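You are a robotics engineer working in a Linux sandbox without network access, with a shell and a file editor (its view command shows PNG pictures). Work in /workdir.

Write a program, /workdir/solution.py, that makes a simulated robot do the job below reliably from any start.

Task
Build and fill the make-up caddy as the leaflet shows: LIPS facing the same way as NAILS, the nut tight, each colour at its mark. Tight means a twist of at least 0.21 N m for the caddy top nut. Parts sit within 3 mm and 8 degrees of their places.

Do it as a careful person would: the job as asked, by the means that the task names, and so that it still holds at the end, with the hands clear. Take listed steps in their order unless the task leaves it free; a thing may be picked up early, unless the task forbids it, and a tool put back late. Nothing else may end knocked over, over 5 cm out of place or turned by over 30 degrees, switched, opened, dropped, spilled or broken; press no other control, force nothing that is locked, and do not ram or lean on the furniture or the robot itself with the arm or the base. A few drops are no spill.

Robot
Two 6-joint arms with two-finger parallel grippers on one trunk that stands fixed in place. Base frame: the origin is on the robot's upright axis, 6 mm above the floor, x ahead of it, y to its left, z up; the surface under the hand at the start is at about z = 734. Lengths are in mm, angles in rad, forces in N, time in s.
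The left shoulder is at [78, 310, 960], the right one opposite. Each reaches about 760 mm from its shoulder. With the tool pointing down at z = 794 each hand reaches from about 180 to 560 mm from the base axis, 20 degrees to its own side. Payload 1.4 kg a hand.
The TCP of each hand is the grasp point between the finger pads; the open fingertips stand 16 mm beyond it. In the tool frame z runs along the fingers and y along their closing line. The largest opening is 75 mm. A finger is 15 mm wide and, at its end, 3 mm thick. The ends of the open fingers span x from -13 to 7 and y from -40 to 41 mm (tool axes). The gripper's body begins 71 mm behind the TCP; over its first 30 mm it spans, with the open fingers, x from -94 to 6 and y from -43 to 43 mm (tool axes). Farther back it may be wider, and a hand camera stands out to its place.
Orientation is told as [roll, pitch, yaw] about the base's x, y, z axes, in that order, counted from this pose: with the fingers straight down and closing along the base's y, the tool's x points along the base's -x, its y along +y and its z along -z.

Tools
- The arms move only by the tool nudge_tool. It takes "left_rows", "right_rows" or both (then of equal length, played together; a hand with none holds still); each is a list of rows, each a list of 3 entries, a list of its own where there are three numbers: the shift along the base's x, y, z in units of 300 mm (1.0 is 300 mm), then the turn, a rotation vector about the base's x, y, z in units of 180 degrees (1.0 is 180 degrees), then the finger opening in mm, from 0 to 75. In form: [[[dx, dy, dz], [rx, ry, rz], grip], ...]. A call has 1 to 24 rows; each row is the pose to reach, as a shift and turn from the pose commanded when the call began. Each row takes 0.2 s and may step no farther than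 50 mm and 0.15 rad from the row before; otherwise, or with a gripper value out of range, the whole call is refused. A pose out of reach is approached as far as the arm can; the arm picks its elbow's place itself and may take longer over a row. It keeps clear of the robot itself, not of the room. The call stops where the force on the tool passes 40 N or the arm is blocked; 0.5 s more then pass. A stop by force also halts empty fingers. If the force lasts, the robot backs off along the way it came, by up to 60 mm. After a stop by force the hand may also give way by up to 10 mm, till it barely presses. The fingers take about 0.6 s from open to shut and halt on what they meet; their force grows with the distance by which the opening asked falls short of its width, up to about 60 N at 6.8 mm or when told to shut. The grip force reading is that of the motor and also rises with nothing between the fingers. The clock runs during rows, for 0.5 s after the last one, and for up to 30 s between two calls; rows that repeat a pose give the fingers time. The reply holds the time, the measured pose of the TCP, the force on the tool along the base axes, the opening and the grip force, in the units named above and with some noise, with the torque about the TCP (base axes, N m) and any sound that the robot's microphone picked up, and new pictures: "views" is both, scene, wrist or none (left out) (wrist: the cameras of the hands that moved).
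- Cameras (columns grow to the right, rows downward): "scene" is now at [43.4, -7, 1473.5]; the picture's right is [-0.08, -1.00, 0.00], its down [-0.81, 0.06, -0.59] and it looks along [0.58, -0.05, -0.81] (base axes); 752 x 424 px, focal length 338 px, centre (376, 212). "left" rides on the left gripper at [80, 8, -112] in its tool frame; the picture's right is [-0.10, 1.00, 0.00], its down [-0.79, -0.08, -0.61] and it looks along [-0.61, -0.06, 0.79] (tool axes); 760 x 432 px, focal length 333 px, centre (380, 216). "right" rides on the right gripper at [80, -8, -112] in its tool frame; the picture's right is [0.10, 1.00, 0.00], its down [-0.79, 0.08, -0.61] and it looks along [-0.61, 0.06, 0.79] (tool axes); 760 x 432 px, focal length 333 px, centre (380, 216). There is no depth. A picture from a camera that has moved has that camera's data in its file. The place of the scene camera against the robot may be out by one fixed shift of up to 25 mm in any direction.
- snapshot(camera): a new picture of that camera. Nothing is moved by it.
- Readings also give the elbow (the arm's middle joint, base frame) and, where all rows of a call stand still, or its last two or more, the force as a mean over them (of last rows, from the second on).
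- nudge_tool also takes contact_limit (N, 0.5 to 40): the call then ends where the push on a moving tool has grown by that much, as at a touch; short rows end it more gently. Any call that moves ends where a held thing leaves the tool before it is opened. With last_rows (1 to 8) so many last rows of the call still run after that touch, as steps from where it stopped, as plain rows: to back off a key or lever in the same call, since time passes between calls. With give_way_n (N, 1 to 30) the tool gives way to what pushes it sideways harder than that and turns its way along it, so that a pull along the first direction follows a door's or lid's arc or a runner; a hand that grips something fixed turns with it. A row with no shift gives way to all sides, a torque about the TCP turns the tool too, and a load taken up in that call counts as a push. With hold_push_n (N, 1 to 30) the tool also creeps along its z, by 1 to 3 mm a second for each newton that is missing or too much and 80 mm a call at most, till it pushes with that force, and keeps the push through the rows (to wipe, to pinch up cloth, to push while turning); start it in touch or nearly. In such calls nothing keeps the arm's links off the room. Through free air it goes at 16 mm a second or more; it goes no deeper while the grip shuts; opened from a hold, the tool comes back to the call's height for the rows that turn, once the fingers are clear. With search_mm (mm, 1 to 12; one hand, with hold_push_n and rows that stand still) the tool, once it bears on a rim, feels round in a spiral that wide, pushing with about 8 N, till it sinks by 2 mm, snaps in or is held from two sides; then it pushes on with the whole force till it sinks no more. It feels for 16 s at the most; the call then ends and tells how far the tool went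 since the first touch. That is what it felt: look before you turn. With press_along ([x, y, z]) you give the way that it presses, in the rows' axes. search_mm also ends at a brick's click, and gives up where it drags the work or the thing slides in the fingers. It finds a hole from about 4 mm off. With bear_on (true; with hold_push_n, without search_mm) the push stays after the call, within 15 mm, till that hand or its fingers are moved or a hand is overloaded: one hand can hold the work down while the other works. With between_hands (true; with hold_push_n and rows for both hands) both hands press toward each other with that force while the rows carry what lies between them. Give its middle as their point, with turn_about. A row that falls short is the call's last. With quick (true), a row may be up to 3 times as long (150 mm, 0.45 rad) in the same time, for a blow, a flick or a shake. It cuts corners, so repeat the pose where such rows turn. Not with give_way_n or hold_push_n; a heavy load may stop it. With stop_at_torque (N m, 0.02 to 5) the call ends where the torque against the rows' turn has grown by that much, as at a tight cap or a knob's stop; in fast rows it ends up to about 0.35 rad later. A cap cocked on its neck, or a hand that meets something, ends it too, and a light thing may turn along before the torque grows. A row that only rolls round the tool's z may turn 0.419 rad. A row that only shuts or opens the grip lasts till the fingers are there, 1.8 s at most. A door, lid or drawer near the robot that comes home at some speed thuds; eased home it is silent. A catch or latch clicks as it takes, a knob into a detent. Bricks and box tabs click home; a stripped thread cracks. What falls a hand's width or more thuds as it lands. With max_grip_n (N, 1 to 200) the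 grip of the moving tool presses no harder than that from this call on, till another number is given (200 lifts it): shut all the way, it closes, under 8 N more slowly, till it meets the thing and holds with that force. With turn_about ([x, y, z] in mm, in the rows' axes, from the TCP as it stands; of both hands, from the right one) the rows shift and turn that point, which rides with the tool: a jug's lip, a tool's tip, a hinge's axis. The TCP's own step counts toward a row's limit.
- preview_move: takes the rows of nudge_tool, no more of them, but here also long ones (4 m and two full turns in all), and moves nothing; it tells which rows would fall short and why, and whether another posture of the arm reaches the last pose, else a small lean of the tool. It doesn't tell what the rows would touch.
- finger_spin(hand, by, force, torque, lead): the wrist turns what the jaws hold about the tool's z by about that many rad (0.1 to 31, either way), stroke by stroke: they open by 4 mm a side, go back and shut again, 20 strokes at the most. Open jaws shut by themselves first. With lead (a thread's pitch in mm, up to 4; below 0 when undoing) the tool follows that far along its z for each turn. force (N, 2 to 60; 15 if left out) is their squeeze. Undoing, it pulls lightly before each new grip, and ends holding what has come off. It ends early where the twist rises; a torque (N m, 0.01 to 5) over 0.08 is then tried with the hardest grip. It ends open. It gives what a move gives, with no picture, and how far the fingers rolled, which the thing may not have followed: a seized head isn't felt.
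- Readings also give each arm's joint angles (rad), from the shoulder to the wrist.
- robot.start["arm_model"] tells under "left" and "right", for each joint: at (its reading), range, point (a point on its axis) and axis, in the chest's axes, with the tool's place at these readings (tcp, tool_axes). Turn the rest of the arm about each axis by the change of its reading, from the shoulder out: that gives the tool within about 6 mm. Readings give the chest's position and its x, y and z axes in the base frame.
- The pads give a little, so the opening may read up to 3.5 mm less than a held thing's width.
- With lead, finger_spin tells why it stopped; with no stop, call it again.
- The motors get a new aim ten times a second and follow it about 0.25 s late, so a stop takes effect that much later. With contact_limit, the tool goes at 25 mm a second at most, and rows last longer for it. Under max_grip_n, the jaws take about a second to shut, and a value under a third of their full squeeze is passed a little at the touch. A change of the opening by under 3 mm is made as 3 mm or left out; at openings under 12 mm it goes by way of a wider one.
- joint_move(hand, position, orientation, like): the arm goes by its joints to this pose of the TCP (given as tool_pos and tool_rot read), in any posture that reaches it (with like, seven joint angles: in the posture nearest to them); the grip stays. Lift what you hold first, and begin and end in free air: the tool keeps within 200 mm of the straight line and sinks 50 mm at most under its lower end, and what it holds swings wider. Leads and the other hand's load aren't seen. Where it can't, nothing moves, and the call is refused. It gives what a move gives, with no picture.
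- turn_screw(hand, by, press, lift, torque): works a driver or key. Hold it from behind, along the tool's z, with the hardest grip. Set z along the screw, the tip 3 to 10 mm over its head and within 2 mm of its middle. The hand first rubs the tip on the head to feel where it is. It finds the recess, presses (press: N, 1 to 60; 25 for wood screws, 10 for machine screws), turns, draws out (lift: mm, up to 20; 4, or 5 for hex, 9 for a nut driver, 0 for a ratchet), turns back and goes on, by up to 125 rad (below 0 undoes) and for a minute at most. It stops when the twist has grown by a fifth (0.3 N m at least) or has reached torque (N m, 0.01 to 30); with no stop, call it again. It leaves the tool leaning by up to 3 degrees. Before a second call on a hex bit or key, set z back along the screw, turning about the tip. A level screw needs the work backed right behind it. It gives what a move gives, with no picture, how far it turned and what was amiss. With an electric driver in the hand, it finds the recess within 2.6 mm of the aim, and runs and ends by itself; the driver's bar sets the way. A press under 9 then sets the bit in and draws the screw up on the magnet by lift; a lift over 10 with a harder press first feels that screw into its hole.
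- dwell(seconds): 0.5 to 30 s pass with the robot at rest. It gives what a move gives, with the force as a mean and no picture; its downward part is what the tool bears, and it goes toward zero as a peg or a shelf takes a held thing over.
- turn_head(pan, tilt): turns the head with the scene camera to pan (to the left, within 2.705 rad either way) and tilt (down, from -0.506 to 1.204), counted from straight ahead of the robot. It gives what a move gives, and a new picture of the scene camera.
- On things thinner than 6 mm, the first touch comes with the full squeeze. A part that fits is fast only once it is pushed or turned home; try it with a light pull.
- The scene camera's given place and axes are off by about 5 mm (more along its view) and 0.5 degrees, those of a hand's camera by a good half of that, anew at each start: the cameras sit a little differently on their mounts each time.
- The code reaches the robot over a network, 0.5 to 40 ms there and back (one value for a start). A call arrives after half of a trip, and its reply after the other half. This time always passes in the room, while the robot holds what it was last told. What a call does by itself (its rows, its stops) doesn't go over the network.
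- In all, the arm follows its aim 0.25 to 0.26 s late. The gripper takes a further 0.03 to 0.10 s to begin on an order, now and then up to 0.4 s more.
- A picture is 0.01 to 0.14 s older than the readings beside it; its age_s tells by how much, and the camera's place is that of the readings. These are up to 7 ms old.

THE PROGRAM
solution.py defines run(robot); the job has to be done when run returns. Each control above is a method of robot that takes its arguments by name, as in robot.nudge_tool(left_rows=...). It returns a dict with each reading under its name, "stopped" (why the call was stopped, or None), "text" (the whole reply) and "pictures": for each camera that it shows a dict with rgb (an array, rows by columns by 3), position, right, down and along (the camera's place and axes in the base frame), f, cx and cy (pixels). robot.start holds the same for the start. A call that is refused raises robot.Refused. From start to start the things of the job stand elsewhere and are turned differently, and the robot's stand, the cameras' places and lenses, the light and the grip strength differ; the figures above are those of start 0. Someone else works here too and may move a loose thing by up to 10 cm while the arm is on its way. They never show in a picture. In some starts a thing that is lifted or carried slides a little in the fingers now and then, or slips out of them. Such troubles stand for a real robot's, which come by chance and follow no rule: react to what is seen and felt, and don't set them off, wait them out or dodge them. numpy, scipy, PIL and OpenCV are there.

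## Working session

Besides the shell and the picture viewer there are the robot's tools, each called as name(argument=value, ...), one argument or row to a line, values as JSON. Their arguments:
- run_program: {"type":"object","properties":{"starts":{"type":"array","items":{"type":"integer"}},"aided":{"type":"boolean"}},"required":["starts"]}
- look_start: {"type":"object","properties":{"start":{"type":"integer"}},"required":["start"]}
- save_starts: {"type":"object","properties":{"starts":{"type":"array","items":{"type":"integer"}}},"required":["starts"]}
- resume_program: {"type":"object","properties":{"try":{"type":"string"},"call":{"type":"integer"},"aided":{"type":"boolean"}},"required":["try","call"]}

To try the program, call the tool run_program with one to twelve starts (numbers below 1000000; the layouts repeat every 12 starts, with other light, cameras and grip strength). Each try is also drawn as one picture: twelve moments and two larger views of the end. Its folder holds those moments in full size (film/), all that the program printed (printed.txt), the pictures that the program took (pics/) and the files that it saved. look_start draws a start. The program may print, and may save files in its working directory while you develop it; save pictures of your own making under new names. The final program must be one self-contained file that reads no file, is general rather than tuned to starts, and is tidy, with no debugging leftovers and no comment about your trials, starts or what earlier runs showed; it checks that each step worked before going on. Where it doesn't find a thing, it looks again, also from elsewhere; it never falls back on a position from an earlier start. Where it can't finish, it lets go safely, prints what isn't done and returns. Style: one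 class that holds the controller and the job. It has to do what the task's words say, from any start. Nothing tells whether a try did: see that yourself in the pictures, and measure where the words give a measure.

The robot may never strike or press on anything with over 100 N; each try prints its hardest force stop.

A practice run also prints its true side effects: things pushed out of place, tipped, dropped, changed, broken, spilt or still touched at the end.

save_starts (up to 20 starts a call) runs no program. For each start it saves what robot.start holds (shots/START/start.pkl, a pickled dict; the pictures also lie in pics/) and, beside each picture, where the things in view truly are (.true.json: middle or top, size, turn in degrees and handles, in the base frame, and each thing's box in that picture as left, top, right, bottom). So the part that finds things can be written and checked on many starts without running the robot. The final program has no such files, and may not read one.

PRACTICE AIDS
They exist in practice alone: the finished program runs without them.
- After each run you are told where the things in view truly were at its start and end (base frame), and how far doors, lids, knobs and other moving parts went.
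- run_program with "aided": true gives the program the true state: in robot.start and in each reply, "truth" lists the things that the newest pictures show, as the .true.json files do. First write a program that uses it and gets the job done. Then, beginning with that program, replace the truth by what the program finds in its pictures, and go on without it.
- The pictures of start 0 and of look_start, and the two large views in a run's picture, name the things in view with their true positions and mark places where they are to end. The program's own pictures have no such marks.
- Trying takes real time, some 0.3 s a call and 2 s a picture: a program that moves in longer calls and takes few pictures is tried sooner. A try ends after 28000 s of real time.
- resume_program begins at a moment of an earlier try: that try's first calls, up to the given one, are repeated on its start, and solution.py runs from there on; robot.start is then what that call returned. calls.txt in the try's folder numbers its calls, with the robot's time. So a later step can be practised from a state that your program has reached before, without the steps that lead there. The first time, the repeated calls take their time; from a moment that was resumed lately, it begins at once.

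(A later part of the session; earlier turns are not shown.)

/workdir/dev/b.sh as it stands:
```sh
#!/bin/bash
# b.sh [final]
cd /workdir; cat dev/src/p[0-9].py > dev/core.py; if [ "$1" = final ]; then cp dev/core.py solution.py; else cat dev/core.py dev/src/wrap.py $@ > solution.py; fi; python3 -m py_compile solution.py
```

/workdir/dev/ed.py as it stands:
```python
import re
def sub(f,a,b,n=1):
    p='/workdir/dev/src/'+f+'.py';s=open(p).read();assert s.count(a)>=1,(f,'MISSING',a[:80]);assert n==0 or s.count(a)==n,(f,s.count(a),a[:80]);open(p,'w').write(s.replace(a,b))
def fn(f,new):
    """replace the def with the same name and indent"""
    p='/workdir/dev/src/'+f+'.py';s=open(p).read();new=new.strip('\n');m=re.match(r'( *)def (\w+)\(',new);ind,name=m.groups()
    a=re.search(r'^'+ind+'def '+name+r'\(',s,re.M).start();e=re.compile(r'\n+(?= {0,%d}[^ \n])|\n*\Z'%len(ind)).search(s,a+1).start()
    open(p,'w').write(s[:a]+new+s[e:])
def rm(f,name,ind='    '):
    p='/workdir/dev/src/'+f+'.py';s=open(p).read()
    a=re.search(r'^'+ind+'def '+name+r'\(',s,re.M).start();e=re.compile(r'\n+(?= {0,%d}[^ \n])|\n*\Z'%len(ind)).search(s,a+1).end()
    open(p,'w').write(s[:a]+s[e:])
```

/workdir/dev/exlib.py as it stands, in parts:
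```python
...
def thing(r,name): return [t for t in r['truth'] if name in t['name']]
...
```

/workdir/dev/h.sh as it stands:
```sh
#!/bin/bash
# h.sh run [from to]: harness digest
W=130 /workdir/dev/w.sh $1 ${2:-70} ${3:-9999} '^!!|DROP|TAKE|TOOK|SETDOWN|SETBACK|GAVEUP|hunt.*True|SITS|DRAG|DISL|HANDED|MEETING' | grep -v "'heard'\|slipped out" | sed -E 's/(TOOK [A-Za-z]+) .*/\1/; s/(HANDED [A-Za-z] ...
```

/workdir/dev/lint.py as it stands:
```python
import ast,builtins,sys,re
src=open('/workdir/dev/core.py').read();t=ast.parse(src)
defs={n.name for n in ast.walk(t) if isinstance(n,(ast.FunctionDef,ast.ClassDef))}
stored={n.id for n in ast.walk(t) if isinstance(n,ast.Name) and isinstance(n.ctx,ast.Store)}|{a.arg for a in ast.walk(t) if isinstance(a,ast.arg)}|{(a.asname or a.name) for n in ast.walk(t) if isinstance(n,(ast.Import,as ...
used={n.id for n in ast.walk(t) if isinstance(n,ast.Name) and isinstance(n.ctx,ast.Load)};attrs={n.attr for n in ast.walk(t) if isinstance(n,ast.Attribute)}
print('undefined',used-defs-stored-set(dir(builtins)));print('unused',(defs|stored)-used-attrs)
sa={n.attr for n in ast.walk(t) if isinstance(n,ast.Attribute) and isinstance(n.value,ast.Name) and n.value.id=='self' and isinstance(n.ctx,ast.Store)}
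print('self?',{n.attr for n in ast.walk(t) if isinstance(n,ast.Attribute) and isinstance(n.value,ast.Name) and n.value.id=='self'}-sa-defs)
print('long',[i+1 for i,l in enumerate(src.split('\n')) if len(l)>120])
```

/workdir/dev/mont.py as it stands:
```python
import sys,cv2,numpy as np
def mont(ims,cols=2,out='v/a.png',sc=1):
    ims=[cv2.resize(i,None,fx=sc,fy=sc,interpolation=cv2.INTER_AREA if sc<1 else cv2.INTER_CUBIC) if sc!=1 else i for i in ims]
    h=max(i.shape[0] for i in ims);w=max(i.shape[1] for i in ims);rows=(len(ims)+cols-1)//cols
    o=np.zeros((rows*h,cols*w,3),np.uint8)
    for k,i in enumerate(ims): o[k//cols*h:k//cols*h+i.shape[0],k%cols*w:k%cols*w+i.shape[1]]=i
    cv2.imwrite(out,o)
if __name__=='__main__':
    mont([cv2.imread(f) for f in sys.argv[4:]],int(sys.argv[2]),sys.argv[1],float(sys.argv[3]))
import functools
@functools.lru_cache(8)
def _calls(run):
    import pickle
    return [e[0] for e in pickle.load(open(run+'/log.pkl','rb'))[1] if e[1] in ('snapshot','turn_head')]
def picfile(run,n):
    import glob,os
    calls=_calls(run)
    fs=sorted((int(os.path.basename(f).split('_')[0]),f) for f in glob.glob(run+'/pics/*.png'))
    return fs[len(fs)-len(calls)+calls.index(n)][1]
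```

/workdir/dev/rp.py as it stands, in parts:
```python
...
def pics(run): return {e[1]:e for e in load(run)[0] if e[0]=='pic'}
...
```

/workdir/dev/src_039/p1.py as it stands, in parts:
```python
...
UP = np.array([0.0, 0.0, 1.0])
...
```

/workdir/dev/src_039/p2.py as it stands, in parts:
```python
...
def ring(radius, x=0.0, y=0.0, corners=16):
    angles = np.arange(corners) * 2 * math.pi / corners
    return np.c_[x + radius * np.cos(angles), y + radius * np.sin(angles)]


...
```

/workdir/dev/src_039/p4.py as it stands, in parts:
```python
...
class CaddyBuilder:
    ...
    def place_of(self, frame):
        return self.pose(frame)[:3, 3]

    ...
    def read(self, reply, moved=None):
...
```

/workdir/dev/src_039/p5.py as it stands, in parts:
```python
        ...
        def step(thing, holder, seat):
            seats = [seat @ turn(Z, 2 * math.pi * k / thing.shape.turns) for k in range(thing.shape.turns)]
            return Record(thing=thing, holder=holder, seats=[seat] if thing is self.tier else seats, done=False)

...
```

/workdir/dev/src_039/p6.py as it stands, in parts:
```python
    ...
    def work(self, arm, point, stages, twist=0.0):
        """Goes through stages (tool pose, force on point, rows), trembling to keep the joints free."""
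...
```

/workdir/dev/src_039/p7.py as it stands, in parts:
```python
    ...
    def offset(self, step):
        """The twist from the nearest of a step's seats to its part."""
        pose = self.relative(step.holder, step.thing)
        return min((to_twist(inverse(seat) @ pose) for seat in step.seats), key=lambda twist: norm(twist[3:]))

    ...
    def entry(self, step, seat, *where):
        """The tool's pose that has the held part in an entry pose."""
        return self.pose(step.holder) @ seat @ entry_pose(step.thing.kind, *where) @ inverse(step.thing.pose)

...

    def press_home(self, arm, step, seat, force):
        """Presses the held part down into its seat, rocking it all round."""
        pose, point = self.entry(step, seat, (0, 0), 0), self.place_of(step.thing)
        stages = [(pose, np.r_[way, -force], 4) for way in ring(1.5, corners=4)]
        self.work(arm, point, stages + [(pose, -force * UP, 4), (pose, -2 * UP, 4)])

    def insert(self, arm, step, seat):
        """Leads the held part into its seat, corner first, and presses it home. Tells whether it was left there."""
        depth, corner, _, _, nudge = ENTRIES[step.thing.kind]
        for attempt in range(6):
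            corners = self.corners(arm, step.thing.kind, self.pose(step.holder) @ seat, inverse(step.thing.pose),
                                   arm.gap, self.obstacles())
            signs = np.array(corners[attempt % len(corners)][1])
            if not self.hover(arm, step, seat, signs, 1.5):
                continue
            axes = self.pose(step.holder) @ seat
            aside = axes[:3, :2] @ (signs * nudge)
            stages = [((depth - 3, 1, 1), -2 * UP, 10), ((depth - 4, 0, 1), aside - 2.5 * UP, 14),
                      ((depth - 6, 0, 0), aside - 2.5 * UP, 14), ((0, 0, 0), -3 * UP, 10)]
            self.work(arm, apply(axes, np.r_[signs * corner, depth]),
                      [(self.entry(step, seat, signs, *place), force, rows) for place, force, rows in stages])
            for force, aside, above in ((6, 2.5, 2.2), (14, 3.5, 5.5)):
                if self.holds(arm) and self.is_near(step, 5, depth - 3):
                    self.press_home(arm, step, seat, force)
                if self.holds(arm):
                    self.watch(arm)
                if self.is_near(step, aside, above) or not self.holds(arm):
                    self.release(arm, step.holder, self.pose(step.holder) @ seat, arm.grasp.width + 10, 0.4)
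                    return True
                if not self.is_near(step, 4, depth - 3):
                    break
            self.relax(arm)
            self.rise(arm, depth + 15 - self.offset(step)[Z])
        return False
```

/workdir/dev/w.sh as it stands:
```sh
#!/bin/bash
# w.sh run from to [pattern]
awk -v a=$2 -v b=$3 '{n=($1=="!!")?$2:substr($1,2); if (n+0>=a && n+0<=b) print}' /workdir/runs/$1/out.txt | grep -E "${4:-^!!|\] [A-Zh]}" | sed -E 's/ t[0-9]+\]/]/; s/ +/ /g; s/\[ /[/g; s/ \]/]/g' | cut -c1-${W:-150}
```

```bash
cd /workdir; dev/w.sh 039_start126 355 425 'HOVER|WATCH|WORK|SITS|UPSET' | cut -c1-120; python3 - <<'E'
import sys; sys.path.insert(0,'/workdir/dev')
from rp import *
P=pics('039_start126')
for n in sorted(P):
    T={t['name']:t for t in P[n][5] or []}
    if 360<n<425 and 'caddy top tier' in T and 'caddy base' in T:
        b,t=T['caddy base'],T['caddy top tier']; print(n,np.array(t['centre'])-b['centre'],t['yaw']-b['yaw'],t.get('tilt'))
E
```

```text
[360] WATCH [-113.3 451. -25.4] [-2.1 -0.4 -58.7] inhand [-1.5 0.4 1.1 0.2 0.2 0.1] 8.2
[360] HOVER tier [0 0]
[363] WATCH [14.2 0.7 61.3] [-0.5 -1.7 -0.] inhand [-1.5 0.4 1.4 0. 0.1 0.] 8.2
[368] WATCH [4. -0. 35.6] [0.1 -0.8 0.1] inhand [-1.5 0.4 1.5 0.1 0.1 -0.] 8.2
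[372] WATCH [0.8 0. 34.8] [-0. -0.1 0.] inhand [-1.5 0.3 1.6 0.1 0.2 0.1] 8.2
[374] WORK True [2. -1.5 11.8] [-0.4 -0.6 -0.4] F [0.1, -2.7, 5.5]
[375] WORK True [1.8 -1.1 11.5] [0.4 -0.5 -1.] F [0.8, -1.4, 4.7]
[376] WATCH [1.7 -1.2 12.1] [0.4 0. -0.9] inhand [-1.5 0.2 1.5 -0.3 0.2 0.4] 8.4
[377] WORK True [1.8 -1.4 11.3] [0.5 -0.6 -1.] F [0.3, -1.3, 6.9]
[378] WATCH [1.4 -1.4 12.3] [0.5 0.5 -1.2] inhand [-1.4 0.1 1.4 -1. 0.2 1.2] 8.5
[380] HOVER tier [0 0]
[383] WATCH [-2.6 -2.1 52.5] [-0.1 -0. -0.4] inhand [-1.4 0. 1.5 -0.3 0.1 0.6] 8.4
[388] WATCH [0.8 0.3 34.5] [-0.2 -0.4 -0.2] inhand [-1.3 0.1 1.5 -0. 0.1 0.3] 8.2
[390] WORK True [2. -2.1 11.6] [-0.2 -0.6 -0.3] F [0.2, -0.5, 4.9]
[391] WORK True [1.7 -1.4 11.6] [0.6 -0.6 -0.8] F [-1.6, -1.3, 5.6]
[392] WATCH [1.5 -1.5 12.2] [0.4 -0.1 -0.8] inhand [-1.4 0.1 1.5 -0.4 0.3 0.7] 8.4
[393] WORK True [1.8 -1.5 11.8] [0.6 -0.4 -1.1] F [0.5, -3.1, 5.4]
[394] WATCH [1.6 -1.5 12.2] [0.6 -0. -1.2] inhand [-1.4 0. 1.4 -0.7 0.3 1.] 8.5
[396] HOVER tier [0 0]
[399] WATCH [-0.4 -1.7 56.] [0.2 0.2 -0.4] inhand [-1.4 0.1 1.5 -0.3 0.2 0.5] 8.4
[403] WATCH [-0.6 -0.3 34.2] [0.1 -0.4 0.4] inhand [-1.4 0.1 1.5 -0.1 0.2 0.3] 8.2
[405] WORK True [-0.5 -0.5 0.5] [0. -0.1 0.1] F [-0.1, 1.3, 0.3]
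[406] WORK True [-0.6 1.6 0.8] [0.2 0.1 0.1] F [0.1, -1.1, 1.7]
[407] WATCH [0. 1.5 1.7] [-0.5 0.3 -0.1] inhand [-1.4 0. 1.5 -0.1 0.4 0.5] 8.2
[411] SITS tier True 0.75 [0.2 0.2 0.6] [0. -0.4 -0.]
[423] WATCH [170.6 169.6 -81.8] [0.6 -0.1 -3.] inhand [1.6 0.1 1.5 0.3 -0.4 0.] 26.9
[423] HOVER nut (0, 0)
362 [  8. -12. 102.] 0.0 2
363 [  8. -12. 102.] 0.0 2
367 [ 2. -4. 76.] 0.0 1
368 [ 2. -4. 76.] 0.0 1
371 [ 1. -1. 75.] 0.0 0
372 [ 1. -1. 75.] 0.0 0
376 [ 0. -3. 53.] -1.0 0
378 [ 0. -3. 53.] -1.0 1
382 [-2.  1. 93.] -1.0 0
383 [-2.  1. 93.] -1.0 0
387 [ 1. -1. 75.] 0.0 0
388 [ 1. -1. 75.] 0.0 0
392 [ 0. -3. 53.] -1.0 0
394 [ 0. -3. 53.] -1.0 0
398 [-1. -1. 96.] -1.0 0
399 [-1. -1. 96.] -1.0 0
402 [ 0.  0. 75.] 0.0 0
403 [ 0.  0. 75.] 0.0 0
407 [ 1.  0. 41.] 0.0 0
411 [ 1.  0. 41.] 0.0 0
415 [ 1.  0. 41.] 0.0 0
418 [ 1.  0. 41.] 0.0 0
420 [ 1.  0. 41.] 0.0 0
423 [ 1.  0. 41.] 0.0 0
```

```bash
cd /workdir; python3 - <<'E'
import sys; sys.path.insert(0,'/workdir/dev')
from ed import *
fn('p7','''
    def press_home(self, arm, step, seat, force):
        """Presses the held part down into its seat, rocking it all round: lightly at first if it has caught."""
        height, point = self.offset(step)[Z], self.place_of(step.thing)
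        caught, home = (self.entry(step, seat, (0, 0), z) for z in (height, 0))
        rounds = [(caught, 1.5), (home, force)] if height > 5 else [(home, force)]
        stages = [(pose, np.r_[way, -push], 4) for pose, push in rounds for way in ring(1.5, corners=4)]
        self.work(arm, point, stages + [(home, -force * UP, 4), (home, -2 * UP, 4)])
''')
sub('p7','((6, 2.5, 2.2), (14, 3.5, 5.5))','((6, 7, 2.2), (14, 3.5, 5.5))')
E
cat dev/x4.py dev/x5.py; for r in 61 63 64 65; do echo == $r; dev/h.sh 035_start$r | cut -c1-420; done
```

```text
# ======== drop harness
_play = Dev.play
def _hplay(s, arm, commands, **o):
    if not (getattr(s, 'dropping', 0) and arm.held): return _play(s, arm, commands, **o)
    s.dropping = 0; k = max(2, int(len(commands) * s.rnd.uniform(.1, 1))); s.say('DROP', arm.held.name, k, len(commands))
    _play(s, arm, commands[:max(0, k - 8)]); raw = s.robot._r.nudge_tool
    def opened(**a):
        for row in a[arm.name + '_rows'][-2:]: row[2] = min(75, arm.grasp.width + 12)
        return raw(**a)
    real = s.robot._r; s.robot._r = Record(nudge_tool=opened); _play(s, arm, commands[max(0, k - 8):k]); s.robot._r = real
    s.grip(arm, 0); return False
Dev.play = _hplay
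def _travel(s, arm, pose, *a, **k):
    if not hasattr(s, 'rnd'):
        s.rnd = np.random.default_rng(int(abs(s.robot.start['pictures']['left']['rgb'][::9, ::9].astype(int).sum()))); s.victims = VICTIMS(s.rnd)
    if arm.held and s.steps:
        i = [st.thing.index.start for st in s.steps].index(arm.held.index.start)
        if i in s.victims: s.victims.remove(i); s.dropping = 1
    return CaddyBuilder.travel(s, arm, pose, *a, **k)
Dev.travel = _travel
def _complete(s, st):
    try: CaddyBuilder.complete(s, st)
    except RuntimeError as e:
        print('GAVE UP', st.thing.name); s.say('GAVEUP', st.thing.name); st.done = True; st.thing.area = None
        if st.thing is s.tier: raise
Dev.complete = _complete
VICTIMS = lambda r: [r.integers(0, 4), r.integers(4, 8), 8 + (r.random() > .3), r.integers(10, 16)]
def _restage(s, st, picks):
    if not hasattr(s, 'shoved') and has_fallen(s.pose(st.thing)) and s.rnd.random() < .4:
        s.shoved = 1; real = s.picks; s.picks = lambda t, at=None, **k: [] if at is None else real(t, at, **k)
        try: r = s.shove(st.thing)
        finally: del s.picks
        if r: s.lose(st.thing); return True
    return _rs(s, st, picks)
_rs = Dev.restage; Dev.restage = _restage


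# ======== drop harness: dividers anywhere, varnish and tier at their seats
_play = Dev.play
def _hplay(s, arm, commands, **o):
    if not (getattr(s, 'dropping', 0) and arm.held): return _play(s, arm, commands, **o)
    s.dropping = 0; k = max(2, int(len(commands) * s.rnd.uniform(.1, 1))); s.say('DROP', arm.held.name, k, len(commands))
    _play(s, arm, commands[:max(0, k - 8)]); raw = s.robot._r.nudge_tool
    def opened(**a):
        for row in a[arm.name + '_rows'][-2:]: row[2] = min(75, arm.grasp.width + 12)
        return raw(**a)
    real = s.robot._r; s.robot._r = Record(nudge_tool=opened); _play(s, arm, commands[max(0, k - 8):k]); s.robot._r = real
    s.grip(arm, 0); return False
Dev.play = _hplay
def _victim(s, arm, which):
    if not hasattr(s, 'rnd'):
        s.rnd = np.random.default_rng(int(abs(s.robot.start['pictures']['left']['rgb'][::9, ::9].astype(int).sum()))); s.hit = []
    if arm.held and arm.held.kind in which and arm.held.index.start not in s.hit and s.rnd.random() < which[arm.held.kind]:
        s.hit.append(arm.held.index.start); s.dropping = 1
def _travel(s, arm, pose, *a, **k):
    _victim(s, arm, {'divider': .6}); return CaddyBuilder.travel(s, arm, pose, *a, **k)
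Dev.travel = _travel
_wk = Dev.work
def _work(s, arm, *a):
    _victim(s, arm, {'divider': 1, 'varnish': 1, 'tier': 1, 'nut': 1}); return _wk(s, arm, *a)
Dev.work = _work
_gl = Dev.glide
def _glide(s, arm, poses, *a):
    if len(poses) == 1: _victim(s, arm, {'divider': .5, 'varnish': .3, 'tier': .5, 'nut': .5})
    return _gl(s, arm, poses, *a)
Dev.glide = _glide
def _complete(s, st):
    if s.steps.index(st) in (5, 6, 7) or st.thing.kind == 'lipstick': st.done = True; return
    try: CaddyBuilder.complete(s, st)
    except RuntimeError as e:
        print('GAVE UP', e); s.say('GAVEUP', st.thing.name); st.done = True; st.thing.area = None
        if st.thing is s.tier: raise
Dev.complete = _complete
== 61
 [75] TAKE dv right [445 93 754] y-100 t0 g25 [86] TOOK True
[100] DROP dv 31 48 [126] SITS dv True [126] TAKE dv left [480 87 755] y-100 t0 g20 [137] TOOK True
[139] DROP dv 18 23 [149] hunt dv True 1 [220 -64 752] y1 t88 [151] DISLODGE dv [219 -64 752] y1 t89 [151] DRAG dv [219 -64 752] y1 t89 [69 40] 30 [162] hunt dv True 0.99 [286 -24 752] y2 t88 [164] TAKE dv left [286 -24 752] y1 t88 g98 [180] TOOK True [182] MEETING 3 True [200] HANDED True [75.0, 5] [222] SITS dv True [222] TAKE base right [340 -200 748] y-79 t0 g20 [231] TOOK True [244] TAKE dv left [514 80 755] y-1
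[270] DROP dv 44 48 [300] SITS dv True [300] TAKE dv right [548 73 754] y-101 t0 g45 [313] TOOK True
[315] DROP dv 2 18 [325] hunt dv True 0.92 [552 93 755] y-101 t0 [327] TAKE dv right [552 93 755] y-101 t0 g45 [340] TOOK True [402] SITS dv True [402] TAKE green varnish right [504 -528 754] y66 t0 g20 [411] TOOK True
[426] DROP green varnish 43 48 [435] SITS green varnish True [435] TAKE tier left [662 130 765] y110 t13 g60 [448] TOOK True
[460] DROP tier 12 48 [468] SITS tier True [468] TAKE nut right [475 -14 753] y7 t0 g0 [480] TOOK True
[487] DROP nut 4 9 [497] hunt nut True 0.87 [348 -186 874] y37 t89 [499] TAKE nut left [348 -186 874] y-28 t90 g54 [513] TOOK True [516] SETDOWN nut [531] hunt nut True 0.92 [269 -9 748] y4 t0 [533] TAKE nut right [269 -8 748] y-7 t0 g0 [541] TOOK True !! 619 nudge_tool {'stopped': 'stopped in row 7 (right hand): the torque grew by the amount asked; the commanded pose is now the m [627] SITS nut True
== 63
 [74] TAKE base left [338 13 747] y-97 t0 g50 [83] TOOK True [93] TAKE dv left [480 274 752] y-92 t0 g10 [101] TOOK True
[103] DROP dv 9 13 [112] hunt dv True 0.87 [409 55 768] y10 t87 [114] DISLODGE dv [409 55 768] y10 t87 [114] DRAG dv [409 55 768] y10 t87 [80 0] 15 [123] hunt dv True 0.83 [452 62 764] y5 t81 [125] TAKE dv left [453 60 764] y8 t85 g110 [146] TOOK True [148] MEETING 1 True [166] HANDED True [75.0, 5] [188] SITS dv True [188] TAKE dv left [516 273 750] y-92 t0 g25 [200] TOOK True
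[202] DROP dv 17 18 [223] hunt dv True 0.99 [277 144 749] y74 t90 [225] DISLODGE dv [277 145 748] y74 t89 [225] DRAG dv [277 145 748] y74 t89 [69 40] 0 [236] hunt dv True 0.99 [341 180 748] y74 t88 [238] TAKE dv left [341 180 749] y74 t88 g90 [254] TOOK True [256] MEETING 1 True [273] HANDED True [75.0, 5] [314] SITS dv True [314] TAKE dv left [551 271 751] y-92 t0 g10 [326] TOOK True
[331] DROP dv 2 3 [339] hunt dv True 0.88 [409 44 768] y40 t88 [343] TAKE dv left [409 44 768] y40 t87 g98 [360] TOOK True [362] MEETING 1 True [381] HANDED True [75.0, 5] [414] SITS dv True [414] TAKE dv left [586 270 751] y-92 t0 g5 [428] TOOK True
[433] DROP dv 3 6 [441] hunt dv True 0.92 [293 -1 783] y-152 t97 [443] DISLODGE dv [295 -1 782] y-152 t94 [443] DRAG dv [295 -1 782] y-152 t94 [-0 -80] 15 [452] hunt dv True 0.92 [293 -0 781] y-154 t94 [454] DISLODGE dv [295 0 782] y-153 t95 [454] DRAG dv [295 0 782] y-153 t95 [-0 -80] 15 [493] hunt dv True 0.96 [294 -3 774] y-153 t89 [495] DISLODGE dv [296 -0 772] y-153 t91 [495] DRAG dv [296 -0 772] y-153 t91 [-0 -
[730] DROP green varnish 4 8 [741] hunt green varnish True 0.94 [440 -163 760] y-4 t87 [743] TAKE green varnish right [439 -164 760] y-85 t90 g90 [755] TOOK True [757] SETDOWN green varnish [768] hunt green varnish True 0 [444 -175 761] y-9 t89 [770] TAKE green varnish right [444 -175 761] y-13 t90 g70 [780] TOOK True !! 783 nudge_tool {'stopped': 'stopped in row 12 (right hand): the held thing left the tool; the com
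[906] DROP tier 4 8 [950] hunt tier True 0.83 [376 0 828] y-111 t55 [952] TAKE tier right [376 0 828] y-111 t55 g50 [960] TOOK True [982] SITS tier True [982] TAKE nut left [526 172 749] y14 t0 g0 [991] TOOK True
[1001] DROP nut 13 16 !! 1082 nudge_tool {'stopped': 'stopped in row 3 (left hand): the torque grew by the amount asked; the commanded pose is now the m [1090] SITS nut True
== 64
 [72] TAKE base right [338 -22 743] y-106 t0 g50 [81] TOOK True [92] TAKE base right [289 -10 742] y-61 t0 g50 [95] TOOK False [95] TAKE base left [280 -5 742] y-60 t0 g50 [104] TOOK True [115] TAKE dv left [418 272 748] y-84 t0 g10 [123] TOOK True
[125] DROP dv 9 15 [136] hunt dv True 0.94 [434 164 750] y-76 t0 [140] TAKE dv left [434 164 749] y-76 t0 g10 [148] TOOK True [167] SITS dv True [167] TAKE dv left [452 275 749] y-84 t0 g25 [176] TOOK True
[178] DROP dv 9 23 [187] hunt dv True 0.96 [460 125 759] y-85 t91 [189] DISLODGE dv [458 126 763] y-84 t92 [189] DRAG dv [458 126 763] y-84 t92 [-0 -80] 15 [200] hunt dv True 0.96 [457 99 759] y-83 t88 [202] TAKE dv left [458 100 758] y-84 t89 g102 [216] TOOK True [218] MEETING 3 True [238] HANDED True [74.9, 5] [258] SITS dv True [258] TAKE dv left [487 279 749] y-84 t0 g10 [267] TOOK True
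[269] DROP dv 10 17 [278] hunt dv True 0.99 [486 57 747] y71 t89 [280] TAKE dv left [486 57 747] y71 t89 g102 [297] TOOK True [299] MEETING 0 True [316] HANDED True [74.9, 5] [353] SITS dv True [353] TAKE dv left [522 282 749] y-84 t0 g10 [364] TOOK True
[369] DROP dv 2 3 [380] hunt dv True 0.79 [226 -81 796] y30 t126 [382] DISLODGE dv [223 -82 796] y27 t129 [382] DRAG dv [223 -82 796] y27 t129 [-0 -80] 30 [393] hunt dv True 0 [229 -78 796] y29 t129 [395] DISLODGE dv [229 -78 797] y29 t129 [395] DRAG dv [229 -78 797] y29 t129 [-0 -80] 30 [414] hunt dv True 0.97 [229 -78 797] y28 t130 [414] DISLODGE dv [229 -78 797] y28 t130 [414] DRAG dv [229 -78 797] y28 t130 [-0 -8
[1079] DROP green varnish 46 48 [1091] hunt base True 0.98 [339 -16 743] y-61 t0 [1109] hunt base True 0.94 [339 -16 743] y-61 t0 [1109] hunt nut True 0 [352 66 792] y-169 t179 [1129] SITS green varnish True [1129] TAKE tier left [635 360 761] y26 t0 g20 [1139] TOOK True
[1145] DROP tier 2 8 [1156] hunt tier True 0.88 [339 -16 837] y-61 t1 [1158] TAKE tier right [338 -16 837] y-61 t1 g15 [1166] TOOK True [1188] SITS tier True [1192] hunt nut True 0.96 [478 177 750] y6 t0 [1194] TAKE nut left [479 177 749] y7 t0 g0 [1202] TOOK True
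[1211] DROP nut 2 16 !! 1283 nudge_tool {'stopped': 'stopped in row 6 (left hand): the torque grew by the amount asked; the commanded pose is now the m [1292] SITS nut True
== 65
 [80] TOOK True [94] TAKE dv left [419 361 754] y-87 t0 g10 [103] TOOK True
[111] DROP dv 2 9 [120] hunt dv True 0.74 [368 71 776] y44 t9 [124] TAKE dv left [370 71 778] y43 t11 g10 [133] TOOK True [154] SITS dv True [154] TAKE dv left [455 361 755] y-87 t0 g10 [164] TOOK True
[166] DROP dv 13 18 [175] hunt dv True 0.77 [495 154 752] y-1 t69 [177] TAKE dv left [497 154 753] y0 t72 g70 [194] TOOK True [196] MEETING 1 True [214] HANDED True [75.0, 5] [235] SITS dv True [235] TAKE dv left [490 363 754] y-87 t0 g25 [247] TOOK True
[252] DROP dv 2 5 [270] hunt dv True 0.99 [201 130 752] y-3 t89 [270] DISLODGE dv [201 130 752] y-3 t89 [270] SETBACK dv it cannot be taken where it seems to be ['dislodge'] [273] hunt dv True 0.59 [297 136 775] y42 t86 [283] hunt dv True 0.97 [201 131 754] y-3 t91 [283] DISLODGE dv [201 131 754] y-3 t91 [283] SETBACK dv it cannot be taken where it seems to be ['dislodge'] [296] hunt dv True 1 [201 130 752] y-3 t89 [
[448] DROP dv 2 3 [457] hunt dv True 0.96 [375 -6 777] y-45 t13 [459] TAKE dv left [376 -5 777] y-44 t11 g10 [471] TOOK False [471] TAKE dv right [373 2 778] y-45 t14 g0 [480] TOOK True [501] SITS dv True [501] TAKE green varnish right [644 -213 754] y-1 t0 g30 [510] TOOK True
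[521] DROP green varnish 42 48 [547] SITS green varnish True [547] TAKE tier left [616 405 766] y57 t0 g40 [561] TOOK True
[567] DROP tier 5 7 [577] hunt tier True 0.89 [341 33 842] y43 t0 [579] TAKE tier left [341 34 842] y43 t0 g15 [587] TOOK True [609] SITS tier True [609] TAKE nut left [475 262 752] y25 t0 g0 [619] TOOK True
[624] DROP nut 4 7 !! 701 nudge_tool {'stopped': 'stopped in row 9 (left hand): the torque grew by the amount asked; the commanded pose is now the me !! 704 nudge_tool {'stopped': 'stopped in row 4 (left hand): the torque grew by the amount asked; the commanded pose is now the me [719] SITS nut True
```

```bash
cd /workdir; python3 - <<'E'
s=open('dev/x4.py').read()
s=s[:s.index('VICTIMS = ')]+'VICTIMS = lambda r: [4, 5, 6, 7, 9] + [8] * int(r.random() < .6) + list(r.permutation(6)[:4] + 10)\n'
s=s.replace("s.rnd.uniform(.1, 1)","s.rnd.uniform(.15, .8)").replace("print('GAVE UP', st.thing.name)","print('GAVE UP', e)")
open('dev/x7.py','w').write(s)
E
dev/b.sh dev/x7.py; python3 dev/lint.py; tail -4 dev/x7.py
```

```text
undefined {'trouble'}
unused {'__init__', '_'}
self? set()
long []
        print('GAVE UP', e); s.say('GAVEUP', st.thing.name); st.done = True; st.thing.area = None
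        if st.thing is s.tier: raise
Dev.complete = _complete
VICTIMS = lambda r: [4, 5, 6, 7, 9] + [8] * int(r.random() < .6) + list(r.permutation(6)[:4] + 10)
```

```bash
cd /workdir; ls runs | tail -3; tail -1 solution.py; diff -rq dev/src dev/src_039
```

```text
039_start132
039_start133
039_start134
VICTIMS = lambda r: [4, 5, 6, 7, 9] + [8] * int(r.random() < .6) + list(r.permutation(6)[:4] + 10)
Files dev/src/p7.py and dev/src_039/p7.py differ
```

run_program(
  starts=[48,49,50,52,56,57],
  aided=true,
)

```text
start 48: the program ran to its end; ended at 2096 s after 1064 calls; force stops 0; side effects: none; picture: runs/040_start48/film.png
truly, at the start (base frame, mm): caddy base middle [544.0, -30.0, 802.0], turned -16.0 degrees; caddy divider middle [478.0, 287.0, 788.0], turned -93.0 degrees; caddy divider middle [513.0, 286.0, 788.0], turned -93.0 degrees; caddy divider middle [548.0, 284.0, 788.0], turned -93.0 degrees; caddy divider middle [583.0, 283.0, 788.0], turned -93.0 degrees; teal nail varnish middle [584.0, -369.0, 782.0], turned -83.0 degrees; yellow nail varnish middle [586.0, -269.0, 782.0], turned -103.0 degrees; blue nail varnish middle [633.0, -420.0, 782.0], turned -76.0 degrees; green nail varnish middle [635.0, -320.0, 782.0], turned -96.0 degrees; caddy top tier middle [720.0, 246.0, 766.0], turned 9.0 degrees; beige square lipstick middle [510.0, -342.0, 782.0], turned -91.0 degrees; pink square lipstick middle [448.0, -406.0, 782.0], turned -91.0 degrees; orange square lipstick middle [511.0, -277.0, 782.0], turned -91.0 degrees; red square lipstick middle [450.0, -341.0, 782.0], turned -91.0 degrees; purple square lipstick middle [508.0, -407.0, 782.0], turned -91.0 degrees; brown square lipstick middle [451.0, -276.0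, 782.0], turned -91.0 degrees
truly, at the end (base frame, mm): caddy base middle [329.0, 26.0, 802.0], turned -62.0 degrees; caddy divider middle [353.0, -19.0, 791.0], turned -62.0 degrees; caddy divider middle [306.0, 70.0, 791.0], turned 118.0 degrees; caddy divider middle [373.0, 49.0, 791.0], turned 28.0 degrees; caddy divider middle [285.0, 2.0, 791.0], turned -152.0 degrees; teal nail varnish middle [237.0, 56.0, 785.0], turned 118.0 degrees; yellow nail varnish middle [302.0, -68.0, 785.0], turned -154.0 degrees; blue nail varnish middle [357.0, 119.0, 785.0], turned -61.0 degrees; green nail varnish middle [422.0, -5.0, 785.0], turned -62.0 degrees; caddy top tier middle [330.0, 26.0, 842.0], turned -61.0 degrees; beige square lipstick middle [285.0, 46.0, 875.0], turned 29.0 degrees; pink square lipstick middle [304.0, 11.0, 875.0], turned 31.0 degrees; orange square lipstick middle [324.0, -23.0, 875.0], turned -62.0 degrees; red square lipstick middle [336.0, 75.0, 875.0], turned 27.0 degrees; purple square lipstick middle [355.0, 39.0, 875.0], turned -63.0 degrees; brown square lipstick middle [375.0, 5.0, 875.0], turned 119.0 degrees
The caddy is built and filled.

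start 49: the program ran to its end; ended at 3513 s after 1710 calls; force stops 1, the hardest at 45 N; side effects: none; picture: runs/040_start49/film.png
truly, at the start (base frame, mm): caddy base middle [490.0, -249.0, 807.0], turned -79.0 degrees; caddy divider middle [450.0, 95.0, 794.0], turned -101.0 degrees; caddy divider middle [484.0, 88.0, 794.0], turned -101.0 degrees; caddy divider middle [518.0, 81.0, 794.0], turned -101.0 degrees; caddy divider middle [553.0, 75.0, 794.0], turned -101.0 degrees; teal nail varnish middle [446.0, -558.0, 788.0], turned -100.0 degrees; yellow nail varnish middle [478.0, -463.0, 788.0], turned -120.0 degrees; blue nail varnish middle [478.0, -621.0, 788.0], turned -93.0 degrees; green nail varnish middle [510.0, -527.0, 788.0], turned -113.0 degrees; caddy top tier middle [667.0, 134.0, 772.0], turned 110.0 degrees; beige square lipstick middle [383.0, -511.0, 788.0], turned -108.0 degrees; pink square lipstick middle [306.0, -553.0, 788.0], turned -108.0 degrees; orange square lipstick middle [404.0, -449.0, 788.0], turned -108.0 degrees; red square lipstick middle [326.0, -492.0, 788.0], turned -108.0 degrees; purple square lipstick middle [363.0, -572.0, 788.0], turned -108.0 degrees; brown square lipstick middle [347.0, -430.0, 788.0], turned -108.0 degrees
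truly, at the end (base frame, mm): caddy base middle [346.0, -200.0, 807.0], turned -28.0 degrees; caddy divider middle [302.0, -177.0, 797.0], turned 152.0 degrees; caddy divider middle [370.0, -156.0, 797.0], turned 62.0 degrees; caddy divider middle [323.0, -244.0, 797.0], turned -118.0 degrees; teal nail varnish middle [252.0, -227.0, 791.0], turned 152.0 degrees; yellow nail varnish middle [376.0, -292.0, 791.0], turned -119.0 degrees; blue nail varnish middle [316.0, -107.0, 791.0], turned -117.0 degrees; green nail varnish middle [440.0, -173.0, 791.0], turned 63.0 degrees; caddy top tier middle [347.0, -200.0, 848.0], turned -28.0 degrees; beige square lipstick middle [383.0, -482.0, 771.0], turned -163.0 degrees; pink square lipstick middle [291.0, -586.0, 761.0], turned 72.0 degrees; orange square lipstick middle [396.0, -193.0, 881.0], turned -28.0 degrees; red square lipstick middle [325.0, -156.0, 881.0], turned -118.0 degrees; purple square lipstick middle [361.0, -174.0, 881.0], turned -28.0 degrees; brown square lipstick middle [369.0, -244.0, 881.0], turned -117.0 degrees; caddy top nut middle [346.0, -200.0, 870.0], turned 17.0 degrees
, line 2312, in complete
    step.done = self.attempt(step, count % 4 == 3)
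                ~~~~~~~~~~~~^^^^^^^^^^^^^^^^^^^^^^
  File "solution.py", line 2432, in _attempt
    try: return CaddyBuilder.attempt(s, st, last)
                ~~~~~~~~~~~~~~~~~~~~^^^^^^^^^^^^^
  File "solution.py", line 2284, in attempt
    self.locate(thing)
    ~~~~~~~~~~~^^^^^^^
  File "solution.py", line 1852, in locate
    if not self.search(arm, [thing]) and not self.search(self.other(arm), [thing]):
           ~~~~~~~~~~~^^^^^^^^^^^^^^
  File "solution.py", line 1469, in search
    self.look(arm)
    ~~~~~~~~~^^^^^
  File "solution.py", line 1258, in look
    self.observe(self.picture(arm))
    ~~~~~~~~~~~~^^^^^^^^^^^^^^^^^^^
  File "solution.py", line 1252, in observe
    absent += [] if self.hunt(view, thing, bar) else [thing.name]
                    ~~~~~~~~~^^^^^^^^^^^^^^^^^^
  File "solution.py", line 2384, in hunt
    thing.fit = None; r = super().hunt(view, thing, *a, **k); thing.fit and s.say('hunt', thing.name, r, thing.fit and round(thing.fit.quality, 2), s.show(thing) if r else ''); return r
                          ~~~~~~~~~~~~^^^^^^^^^^^^^^^^^^^^^^
  File "solution.py", line 1201, in hunt
    thing.found = self.sees(view, marker, match.fit.pose @ facing)
                  ~~~~~~~~~^^^^^^^^^^^^^^^^^^^^^^^^^^^^^^^^^^^^^^^
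  File "solution.py", line 1043, in sees
    thing.fit = self.measure(view, thing, thing.shape, None if gleaming else thing.colour, blockers, start)
                ~~~~~~~~~~~~^^^^^^^^^^^^^^^^^^^^^^^^^^^^^^^^^^^^^^^^^^^^^^^^^^^^^^^^^^^^^^^^^^^^^^^^^^^^^^^
  File "solution.py", line 2376, in measure
    e = s.relative(view.camera, frame); f = super().measure(view, frame, shape, colour, blockers, start)
                                            ~~~~~~~~~~~~~~~^^^^^^^^^^^^^^^^^^^^^^^^^^^^^^^^^^^^^^^^^^^^^
  File "solution.py", line 1023, in measure
    fit = refine(view, shape, colour, expected, prior, start, blockers)
  File "solution.py", line 724, in refine
    stiffness = np.linalg.inv(prior)
    ainv = _umath_linalg.inv(a, signature=signature)
    raise LinAlgError("Singular matrix")
numpy.linalg.LinAlgError: Singular matrix

start 50: the simulator could not run this start; take another

start 52: the program ran to its end; ended at 2197 s after 1098 calls; force stops 0; side effects: none; picture: runs/040_start52/film.png
truly, at the start (base frame, mm): caddy base middle [505.0, -37.0, 807.0], turned -107.0 degrees; caddy divider middle [406.0, 276.0, 793.0], turned -83.0 degrees; caddy divider middle [441.0, 280.0, 793.0], turned -83.0 degrees; caddy divider middle [476.0, 284.0, 793.0], turned -83.0 degrees; caddy divider middle [511.0, 288.0, 793.0], turned -83.0 degrees; teal nail varnish middle [632.0, -347.0, 788.0], turned -77.0 degrees; yellow nail varnish middle [623.0, -247.0, 788.0], turned -97.0 degrees; blue nail varnish middle [686.0, -392.0, 788.0], turned -70.0 degrees; green nail varnish middle [677.0, -293.0, 788.0], turned -90.0 degrees; caddy top tier middle [622.0, 367.0, 772.0], turned 28.0 degrees; beige square lipstick middle [555.0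, -329.0, 788.0], turned -85.0 degrees; pink square lipstick middle [501.0, -399.0, 788.0], turned -85.0 degrees; orange square lipstick middle [549.0, -264.0, 788.0], turned -85.0 degrees; red square lipstick middle [495.0, -334.0, 788.0], turned -85.0 degrees; purple square lipstick middle [561.0, -394.0, 788.0], turned -85.0 degrees; brown square lipstick middle [489.0, -270.0, 788.0], turned -85.0 degrees
truly, at the end (base frame, mm): caddy base middle [346.0, -22.0, 807.0], turned -62.0 degrees; caddy divider middle [369.0, -67.0, 796.0], turned -62.0 degrees; caddy divider middle [323.0, 22.0, 796.0], turned 118.0 degrees; caddy divider middle [390.0, 1.0, 796.0], turned 28.0 degrees; caddy divider middle [301.0, -46.0, 796.0], turned -153.0 degrees; teal nail varnish middle [253.0, 7.0, 791.0], turned 28.0 degrees; yellow nail varnish middle [318.0, -117.0, 791.0], turned 28.0 degrees; blue nail varnish middle [373.0, 71.0, 791.0], turned -64.0 degrees; green nail varnish middle [439.0, -53.0, 791.0], turned -60.0 degrees; caddy top tier middle [346.0, -23.0, 848.0], turned -60.0 degrees; beige square lipstick middle [301.0, -2.0, 881.0], turned 27.0 degrees; pink square lipstick middle [321.0, -37.0, 881.0], turned 119.0 degrees; orange square lipstick middle [341.0, -72.0, 881.0], turned -62.0 degrees; red square lipstick middle [351.0, 26.0, 881.0], turned 120.0 degrees; purple square lipstick middle [371.0, -9.0, 881.0], turned -150.0 degrees; brown square lipstick middle [391.0, -44.0, 881.0], turned -60.0 degrees
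The caddy is built and filled.

start 56: the program ran to its end; ended at 2457 s after 1204 calls; force stops 0; side effects: none; picture: runs/040_start56/film.png
truly, at the start (base frame, mm): caddy base middle [484.0, -96.0, 807.0], turned 124.0 degrees; caddy divider middle [442.0, 240.0, 793.0], turned -88.0 degrees; caddy divider middle [477.0, 241.0, 793.0], turned -88.0 degrees; caddy divider middle [512.0, 243.0, 793.0], turned -88.0 degrees; caddy divider middle [547.0, 244.0, 793.0], turned -88.0 degrees; teal nail varnish middle [605.0, -402.0, 788.0], turned -83.0 degrees; yellow nail varnish middle [607.0, -302.0, 788.0], turned -103.0 degrees; blue nail varnish middle [654.0, -453.0, 788.0], turned -76.0 degrees; green nail varnish middle [656.0, -353.0, 788.0], turned -96.0 degrees; caddy top tier middle [692.0, 198.0, 772.0], turned -179.0 degrees; beige square lipstick middle [531.0, -376.0, 788.0], turned -91.0 degrees; pink square lipstick middle [469.0, -439.0, 788.0], turned -91.0 degrees; orange square lipstick middle [532.0, -311.0, 788.0], turned -91.0 degrees; red square lipstick middle [471.0, -374.0, 788.0], turned -91.0 degrees; purple square lipstick middle [529.0, -441.0, 788.0], turned -91.0 degrees; brown square lipstick middle [472.0, -309.0, 788.0], turned -91.0 degrees
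truly, at the end (base frame, mm): caddy base middle [289.0, 5.0, 807.0], turned 103.0 degrees; caddy divider middle [278.0, 54.0, 796.0], turned 103.0 degrees; caddy divider middle [301.0, -44.0, 796.0], turned -77.0 degrees; caddy divider middle [240.0, -7.0, 796.0], turned -167.0 degrees; caddy divider middle [338.0, 16.0, 796.0], turned 13.0 degrees; teal nail varnish middle [371.0, -49.0, 791.0], turned 104.0 degrees; yellow nail varnish middle [341.0, 88.0, 791.0], turned -76.0 degrees; blue nail varnish middle [238.0, -78.0, 791.0], turned -76.0 degrees; green nail varnish middle [207.0, 57.0, 791.0], turned -167.0 degrees; caddy top tier middle [289.0, 5.0, 848.0], turned 103.0 degrees; beige square lipstick middle [326.0, -27.0, 881.0], turned -75.0 degrees; pink square lipstick middle [318.0, 11.0, 881.0], turned -166.0 degrees; orange square lipstick middle [309.0, 50.0, 881.0], turned -77.0 degrees; red square lipstick middle [269.0, -40.0, 881.0], turned -167.0 degrees; purple square lipstick middle [261.0, -2.0, 881.0], turned -77.0 degrees; brown square lipstick middle [252.0, 38.0, 881.0], turned -77.0 degrees
The caddy is built and filled.

start 57: the program ran to its end; ended at 3822 s after 1910 calls; force stops 0; side effects: mc tier was dropped, not set down; mc teal was dropped, not set down; mc yellow was dropped, not set down; mc blue was dropped, not set down; mc knob was dropped, not set down; picture: runs/040_start57/film.png
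truly, at the start (base frame, mm): caddy base middle [494.0, -59.0, 798.0], turned 109.0 degrees; caddy divider middle [343.0, 286.0, 785.0], turned -69.0 degrees; caddy divider middle [376.0, 299.0, 785.0], turned -69.0 degrees; caddy divider middle [408.0, 312.0, 785.0], turned -69.0 degrees; caddy divider middle [441.0, 324.0, 785.0], turned -69.0 degrees; teal nail varnish middle [643.0, -309.0, 779.0], turned -70.0 degrees; yellow nail varnish middle [623.0, -211.0, 779.0], turned -90.0 degrees; blue nail varnish middle [702.0, -347.0, 779.0], turned -63.0 degrees; green nail varnish middle [682.0, -249.0, 779.0], turned -83.0 degrees; caddy top tier middle [574.0, 205.0, 763.0], turned 14.0 degrees; beige square lipstick middle [565.0, -299.0, 779.0], turned -78.0 degrees; pink square lipstick middle [519.0, -375.0, 779.0], turned -78.0 degrees; orange square lipstick middle [551.0, -236.0, 779.0], turned -78.0 degrees; red square lipstick middle [506.0, -312.0, 779.0], turned -78.0 degrees; purple square lipstick middle [578.0, -363.0, 779.0], turned -78.0 degrees; brown square lipstick middle [493.0, -248.0, 779.0], turned -78.0 degrees
truly, at the end (base frame, mm): caddy base middle [320.0, -8.0, 798.0], turned -73.0 degrees; caddy divider middle [335.0, -55.0, 788.0], turned -72.0 degrees; caddy divider middle [305.0, 40.0, 788.0], turned 108.0 degrees; caddy divider middle [368.0, 7.0, 788.0], turned 18.0 degrees; caddy divider middle [273.0, -23.0, 788.0], turned -163.0 degrees; teal nail varnish middle [235.0, 39.0, 782.0], turned 17.0 degrees; yellow nail varnish middle [276.0, -95.0, 782.0], turned 18.0 degrees; blue nail varnish middle [364.0, 79.0, 782.0], turned 107.0 degrees; green nail varnish middle [406.0, -54.0, 782.0], turned -73.0 degrees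; caddy top tier middle [320.0, -8.0, 839.0], turned -73.0 degrees; beige square lipstick middle [281.0, 22.0, 872.0], turned 107.0 degrees; pink square lipstick middle [293.0, -16.0, 872.0], turned -72.0 degrees; orange square lipstick middle [304.0, -55.0, 872.0], turned 107.0 degrees; red square lipstick middle [336.0, 38.0, 872.0], turned -73.0 degrees; purple square lipstick middle [348.0, 1.0, 872.0], turned -163.0 degrees; brown square lipstick middle [360.0, -38.0, 872.0], turned -73.0 degrees
The caddy is built and filled.
```

```bash
cd /workdir; dev/h.sh 040_start49 | sed -E 's/ lipstick| varnish//g' | cut -c1-1100 | tail -9; grep '^!!' runs/040_start49/out.txt | cut -c1-200
```

```text
 [71] TAKE dv right [445 92 751] y-100 t0 g25 [80] TOOK True [103] SITS dv True [103] TAKE dv left [479 86 751] y-100 t0 g20 [113] TOOK True [137] SITS dv True [137] TAKE base right [340 -200 745] y-79 t0 g20 [146] TOOK True [157] TAKE base right [341 -201 745] y-132 t0 g20 [165] TOOK True [176] TAKE dv right [514 79 751] y-100 t0 g35 [186] TOOK True [209] SITS dv True [209] TAKE base right [340 -203 745] y-178 t0 g0 [217] TOOK True [230] TAKE base right [340 -202 745] y-103 t0 g0 [238] TOOK True [251] TAKE dv right [548 73 751] y-100 t0 g45 [260] TOOK True [288] SITS dv True [288] TAKE green right [505 -529 750] y66 t0 g20 [298] TOOK True
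[300] DROP green 6 16 [308] hunt green True 0.82 [486 -516 767] y-97 t91 [310] DISLODGE green [486 -516 766] y-94 t91 [310] DRAG green [486 -516 766] y-94 t91 [30 -17] 15 [319] hunt green True 0.83 [515 -531 767] y-63 t91 [321] TAKE green right [515 -532 766] y-38 t91 g86 [332] TOOK True [334] SETDOWN green [347] hunt green True 0.96 [473 -365 760] y138 t87 [349] TAKE green right [472 -365 760] y155 t89 g58 [358] TOOK True [377] SITS green True [377] TAKE blue right [472 -622 751] y90 t0 g20 [388] TOOK True
[390] DROP blue 9 26 [399] hunt blue True 0.92 [469 -495 767] y28 t93 [401] TAKE blue right [469 -495 766] y-7 t92 g78 [409] TOOK True [412] SETDOWN blue [426] hunt blue True 0.94 [476 -364 760] y89 t87 [428] TAKE blue right [477 -364 760] y172 t90 g62 [437] TOOK True !! 514 nudge_tool {'stopped': 'stopped in row 23 (right hand): the force on the tool passed its limit at 45 N (the readings are fr [533] SETBACK blue a place is out of reach ['insert', 'work', 'commands_for'] [533] SETDOWN blue [533] SETDOWN blue [548] hunt blue True 0.94 [281 15 760] y57 t89 [550] TAKE blue right [281 15 760] y73 t89 g66 [560] TOOK True [562] SETDOWN blue [575] hunt blue True 0 [536 -226 745] y40 t0 [577] TAKE blue right [536 -227 745] y40 t0 g20 [585] TOOK True [607] SITS blue True [607] TAKE yellow right [472 -465 751] y59 t0 g20 [617] TOOK True
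[619] DROP yellow 3 16 [627] hunt yellow True 0.91 [455 -463 750] y74 t0 [629] TAKE yellow right [454 -463 751] y74 t0 g20 [641] TOOK True [661] SITS yellow True [661] TAKE teal right [440 -560 751] y79 t0 g20 [672] TOOK True
[674] DROP teal 11 16 [683] hunt teal True 0.94 [397 -364 760] y109 t90 [685] TAKE teal right [398 -364 760] y-89 t89 g78 [693] TOOK True [695] SETDOWN teal [706] hunt teal True 0.93 [475 -361 760] y96 t88 [708] TAKE teal right [475 -362 760] y-21 t90 g62 [716] TOOK True [718] SETDOWN teal [732] hunt teal True 0.91 [475 -344 745] y0 t0 [734] TAKE teal right [475 -344 745] y1 t0 g20 [743] TOOK True [763] SITS teal True [763] TAKE tier left [662 129 762] y110 t13 g50 [776] TOOK True [797] SITS tier True [797] TAKE nut right [475 -15 749] y29 t0 g0 [809] TOOK True
[811] DROP nut 12 25 [820] hunt nut True 0.95 [478 -116 759] y70 t91 [826] TAKE nut right [477 -115 760] y70 t92 g66 [837] TOOK True [839] SETDOWN nut [850] hunt nut True 0 [315 -6 762] y-34 t88 [870] TAKE nut right [340 -25 758] y143 t85 g58 [878] TOOK True [880] SETDOWN nut [894] hunt nut True 0.99 [293 6 745] y4 t0 [896] TAKE nut right [294 6 744] y-0 t0 g0 [908] TOOK True !! 1001 nudge_tool {'stopped': 'stopped in row 9 (right hand): the torque grew by the amount asked; the commanded pose is now the  [1009] SITS nut True [1009] TAKE brown right [341 -432 751] y71 t0 g25 [1018] TOOK True
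[1020] DROP brown 2 16 [1028] hunt brown True 0.54 [336 -401 823] y-106 t158 [1030] TAKE brown right [348 -418 753] y-105 t12 g25 [1033] TOOK False [1036] hunt brown True 0.81 [366 -409 754] y-11 t24 [1038] hunt brown True 0.91 [342 -435 755] y68 t29 [1040] TAKE brown right [345 -433 755] y71 t25 g15 [1051] hunt beige True 0.77 [369 -534 751] y75 t1 [1051] hunt red True 0.76 [310 -521 751] y77 t1 [1052] TOOK False [1055] hunt pink True 0.94 [295 -582 755] y77 t1 [1055] hunt orange True 0.92 [320 -469 769] y-156 t91 [1055] hunt purple True 0.83 [355 -598 751] y75 t0 [1055] hunt brown True 0.95 [383 -470 751] y76 t0 [1057] TAKE brown right [383 -470 751] y76 t0 g25 [1065] TOOK True [1082] SITS brown True [1082] TAKE purple right [355 -596 751] y77 t0 g20 [1090] TOOK True
[1092] DROP purple 15 31 [1101] hunt purple True 0.77 [408 -573 825] y-159 t166 [1103] TAKE purple right [390 -567 823] y-159 t158 g138 [1106] hunt purple True 0.81 [414 -550 761] y-66 t88 [1106] TOOK False [1109] TAKE purple right [413 -549 761] y-179 t90 g114 [1120] TOOK True [1122] SETDOWN purple [1135] hunt purple True 0.96 [462 -376 756] y171 t90 [1137] TAKE purple right [461 -376 756] y-137 t90 g66 [1146] TOOK True [1170] SITS purple True [1170] TAKE red right [311 -520 751] y77 t0 g25 [1178] TOOK True [1195] SITS red True [1195] TAKE orange right [321 -468 770] y58 t87 g70 [1203] TOOK True [1285] SETDOWN orange [1300] hunt orange True 0.98 [315 1 755] y108 t86 [1302] TAKE orange left [315 0 755] y92 t87 g46 [1311] TOOK True [1313] SETDOWN orange [1327] hunt orange True 0.98 [307 29 755] y-113 t87 [1329] TAKE orange right [306 29 756] y-58 t89 g58 [1338] TOOK True [1363] SITS orange True [1363] TAKE pink right [296 -584 752] y77 t0 g25 [1371] TOOK True
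[1373] DROP pink 8 31 [1381] hunt pink True 0.94 [309 -617 761] y67 t89 [1383] DISLODGE pink [308 -616 763] y83 t90 [1383] DRAG pink [308 -616 763] y83 t90 [-40 69] 0 [1392] hunt beige True 0.94 [368 -539 772] y125 t88 [1392] hunt pink True 0.84 [308 -626 750] y70 t28 [1398] hunt pink True 0.99 [293 -614 759] y16 t89 [1400] DISLODGE pink [292 -614 760] y64 t89 [1400] DRAG pink [292 -614 760] y64 t89 [69 40] 15 [1410] hunt pink True 0.85 [332 -624 752] y-6 t33 [1412] hunt pink True 0.98 [311 -612 758] y45 t89 [1414] DISLODGE pink [310 -612 760] y66 t89 [1414] DRAG pink [310 -612 760] y66 t89 [-40 69] 15 [1423] hunt pink True 0.87 [313 -629 750] y71 t29 [1425] hunt pink True 0.95 [316 -620 748] y79 t19 [1427] hunt pink True 0.94 [313 -595 822] y-103 t156 [1429] hunt pink True 0.97 [319 -624 750] y77 t29 [1431] TAKE pink right [324 -618 749] y76 t24 g45 [1439] TOOK False [1444] hunt pink True 0.98 [314 -625 748] y77 t19 [1454] hunt pink True 0.96 [314 -582 833] y-102 t149 [1458] hunt pink True 0 [361 -599 819] y169 t152 [1473] SETBACK pink the pink was not found again ['locate'] [1478] 
!! 392 nudge_tool {'heard': 'thud'}
!! 514 nudge_tool {'stopped': 'stopped in row 23 (right hand): the force on the tool passed its limit at 45 N (the readings are from after the stop); the commanded pose is now the measured one'}
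!! 676 nudge_tool {'heard': 'thud'}
!! 813 nudge_tool {'heard': 'thud'}
!! 1001 nudge_tool {'stopped': 'stopped in row 9 (right hand): the torque grew by the amount asked; the commanded pose is now the measured one'}
!! 1094 nudge_tool {'heard': 'thud'}
!! 1374 nudge_tool {'heard': 'thud'}
```

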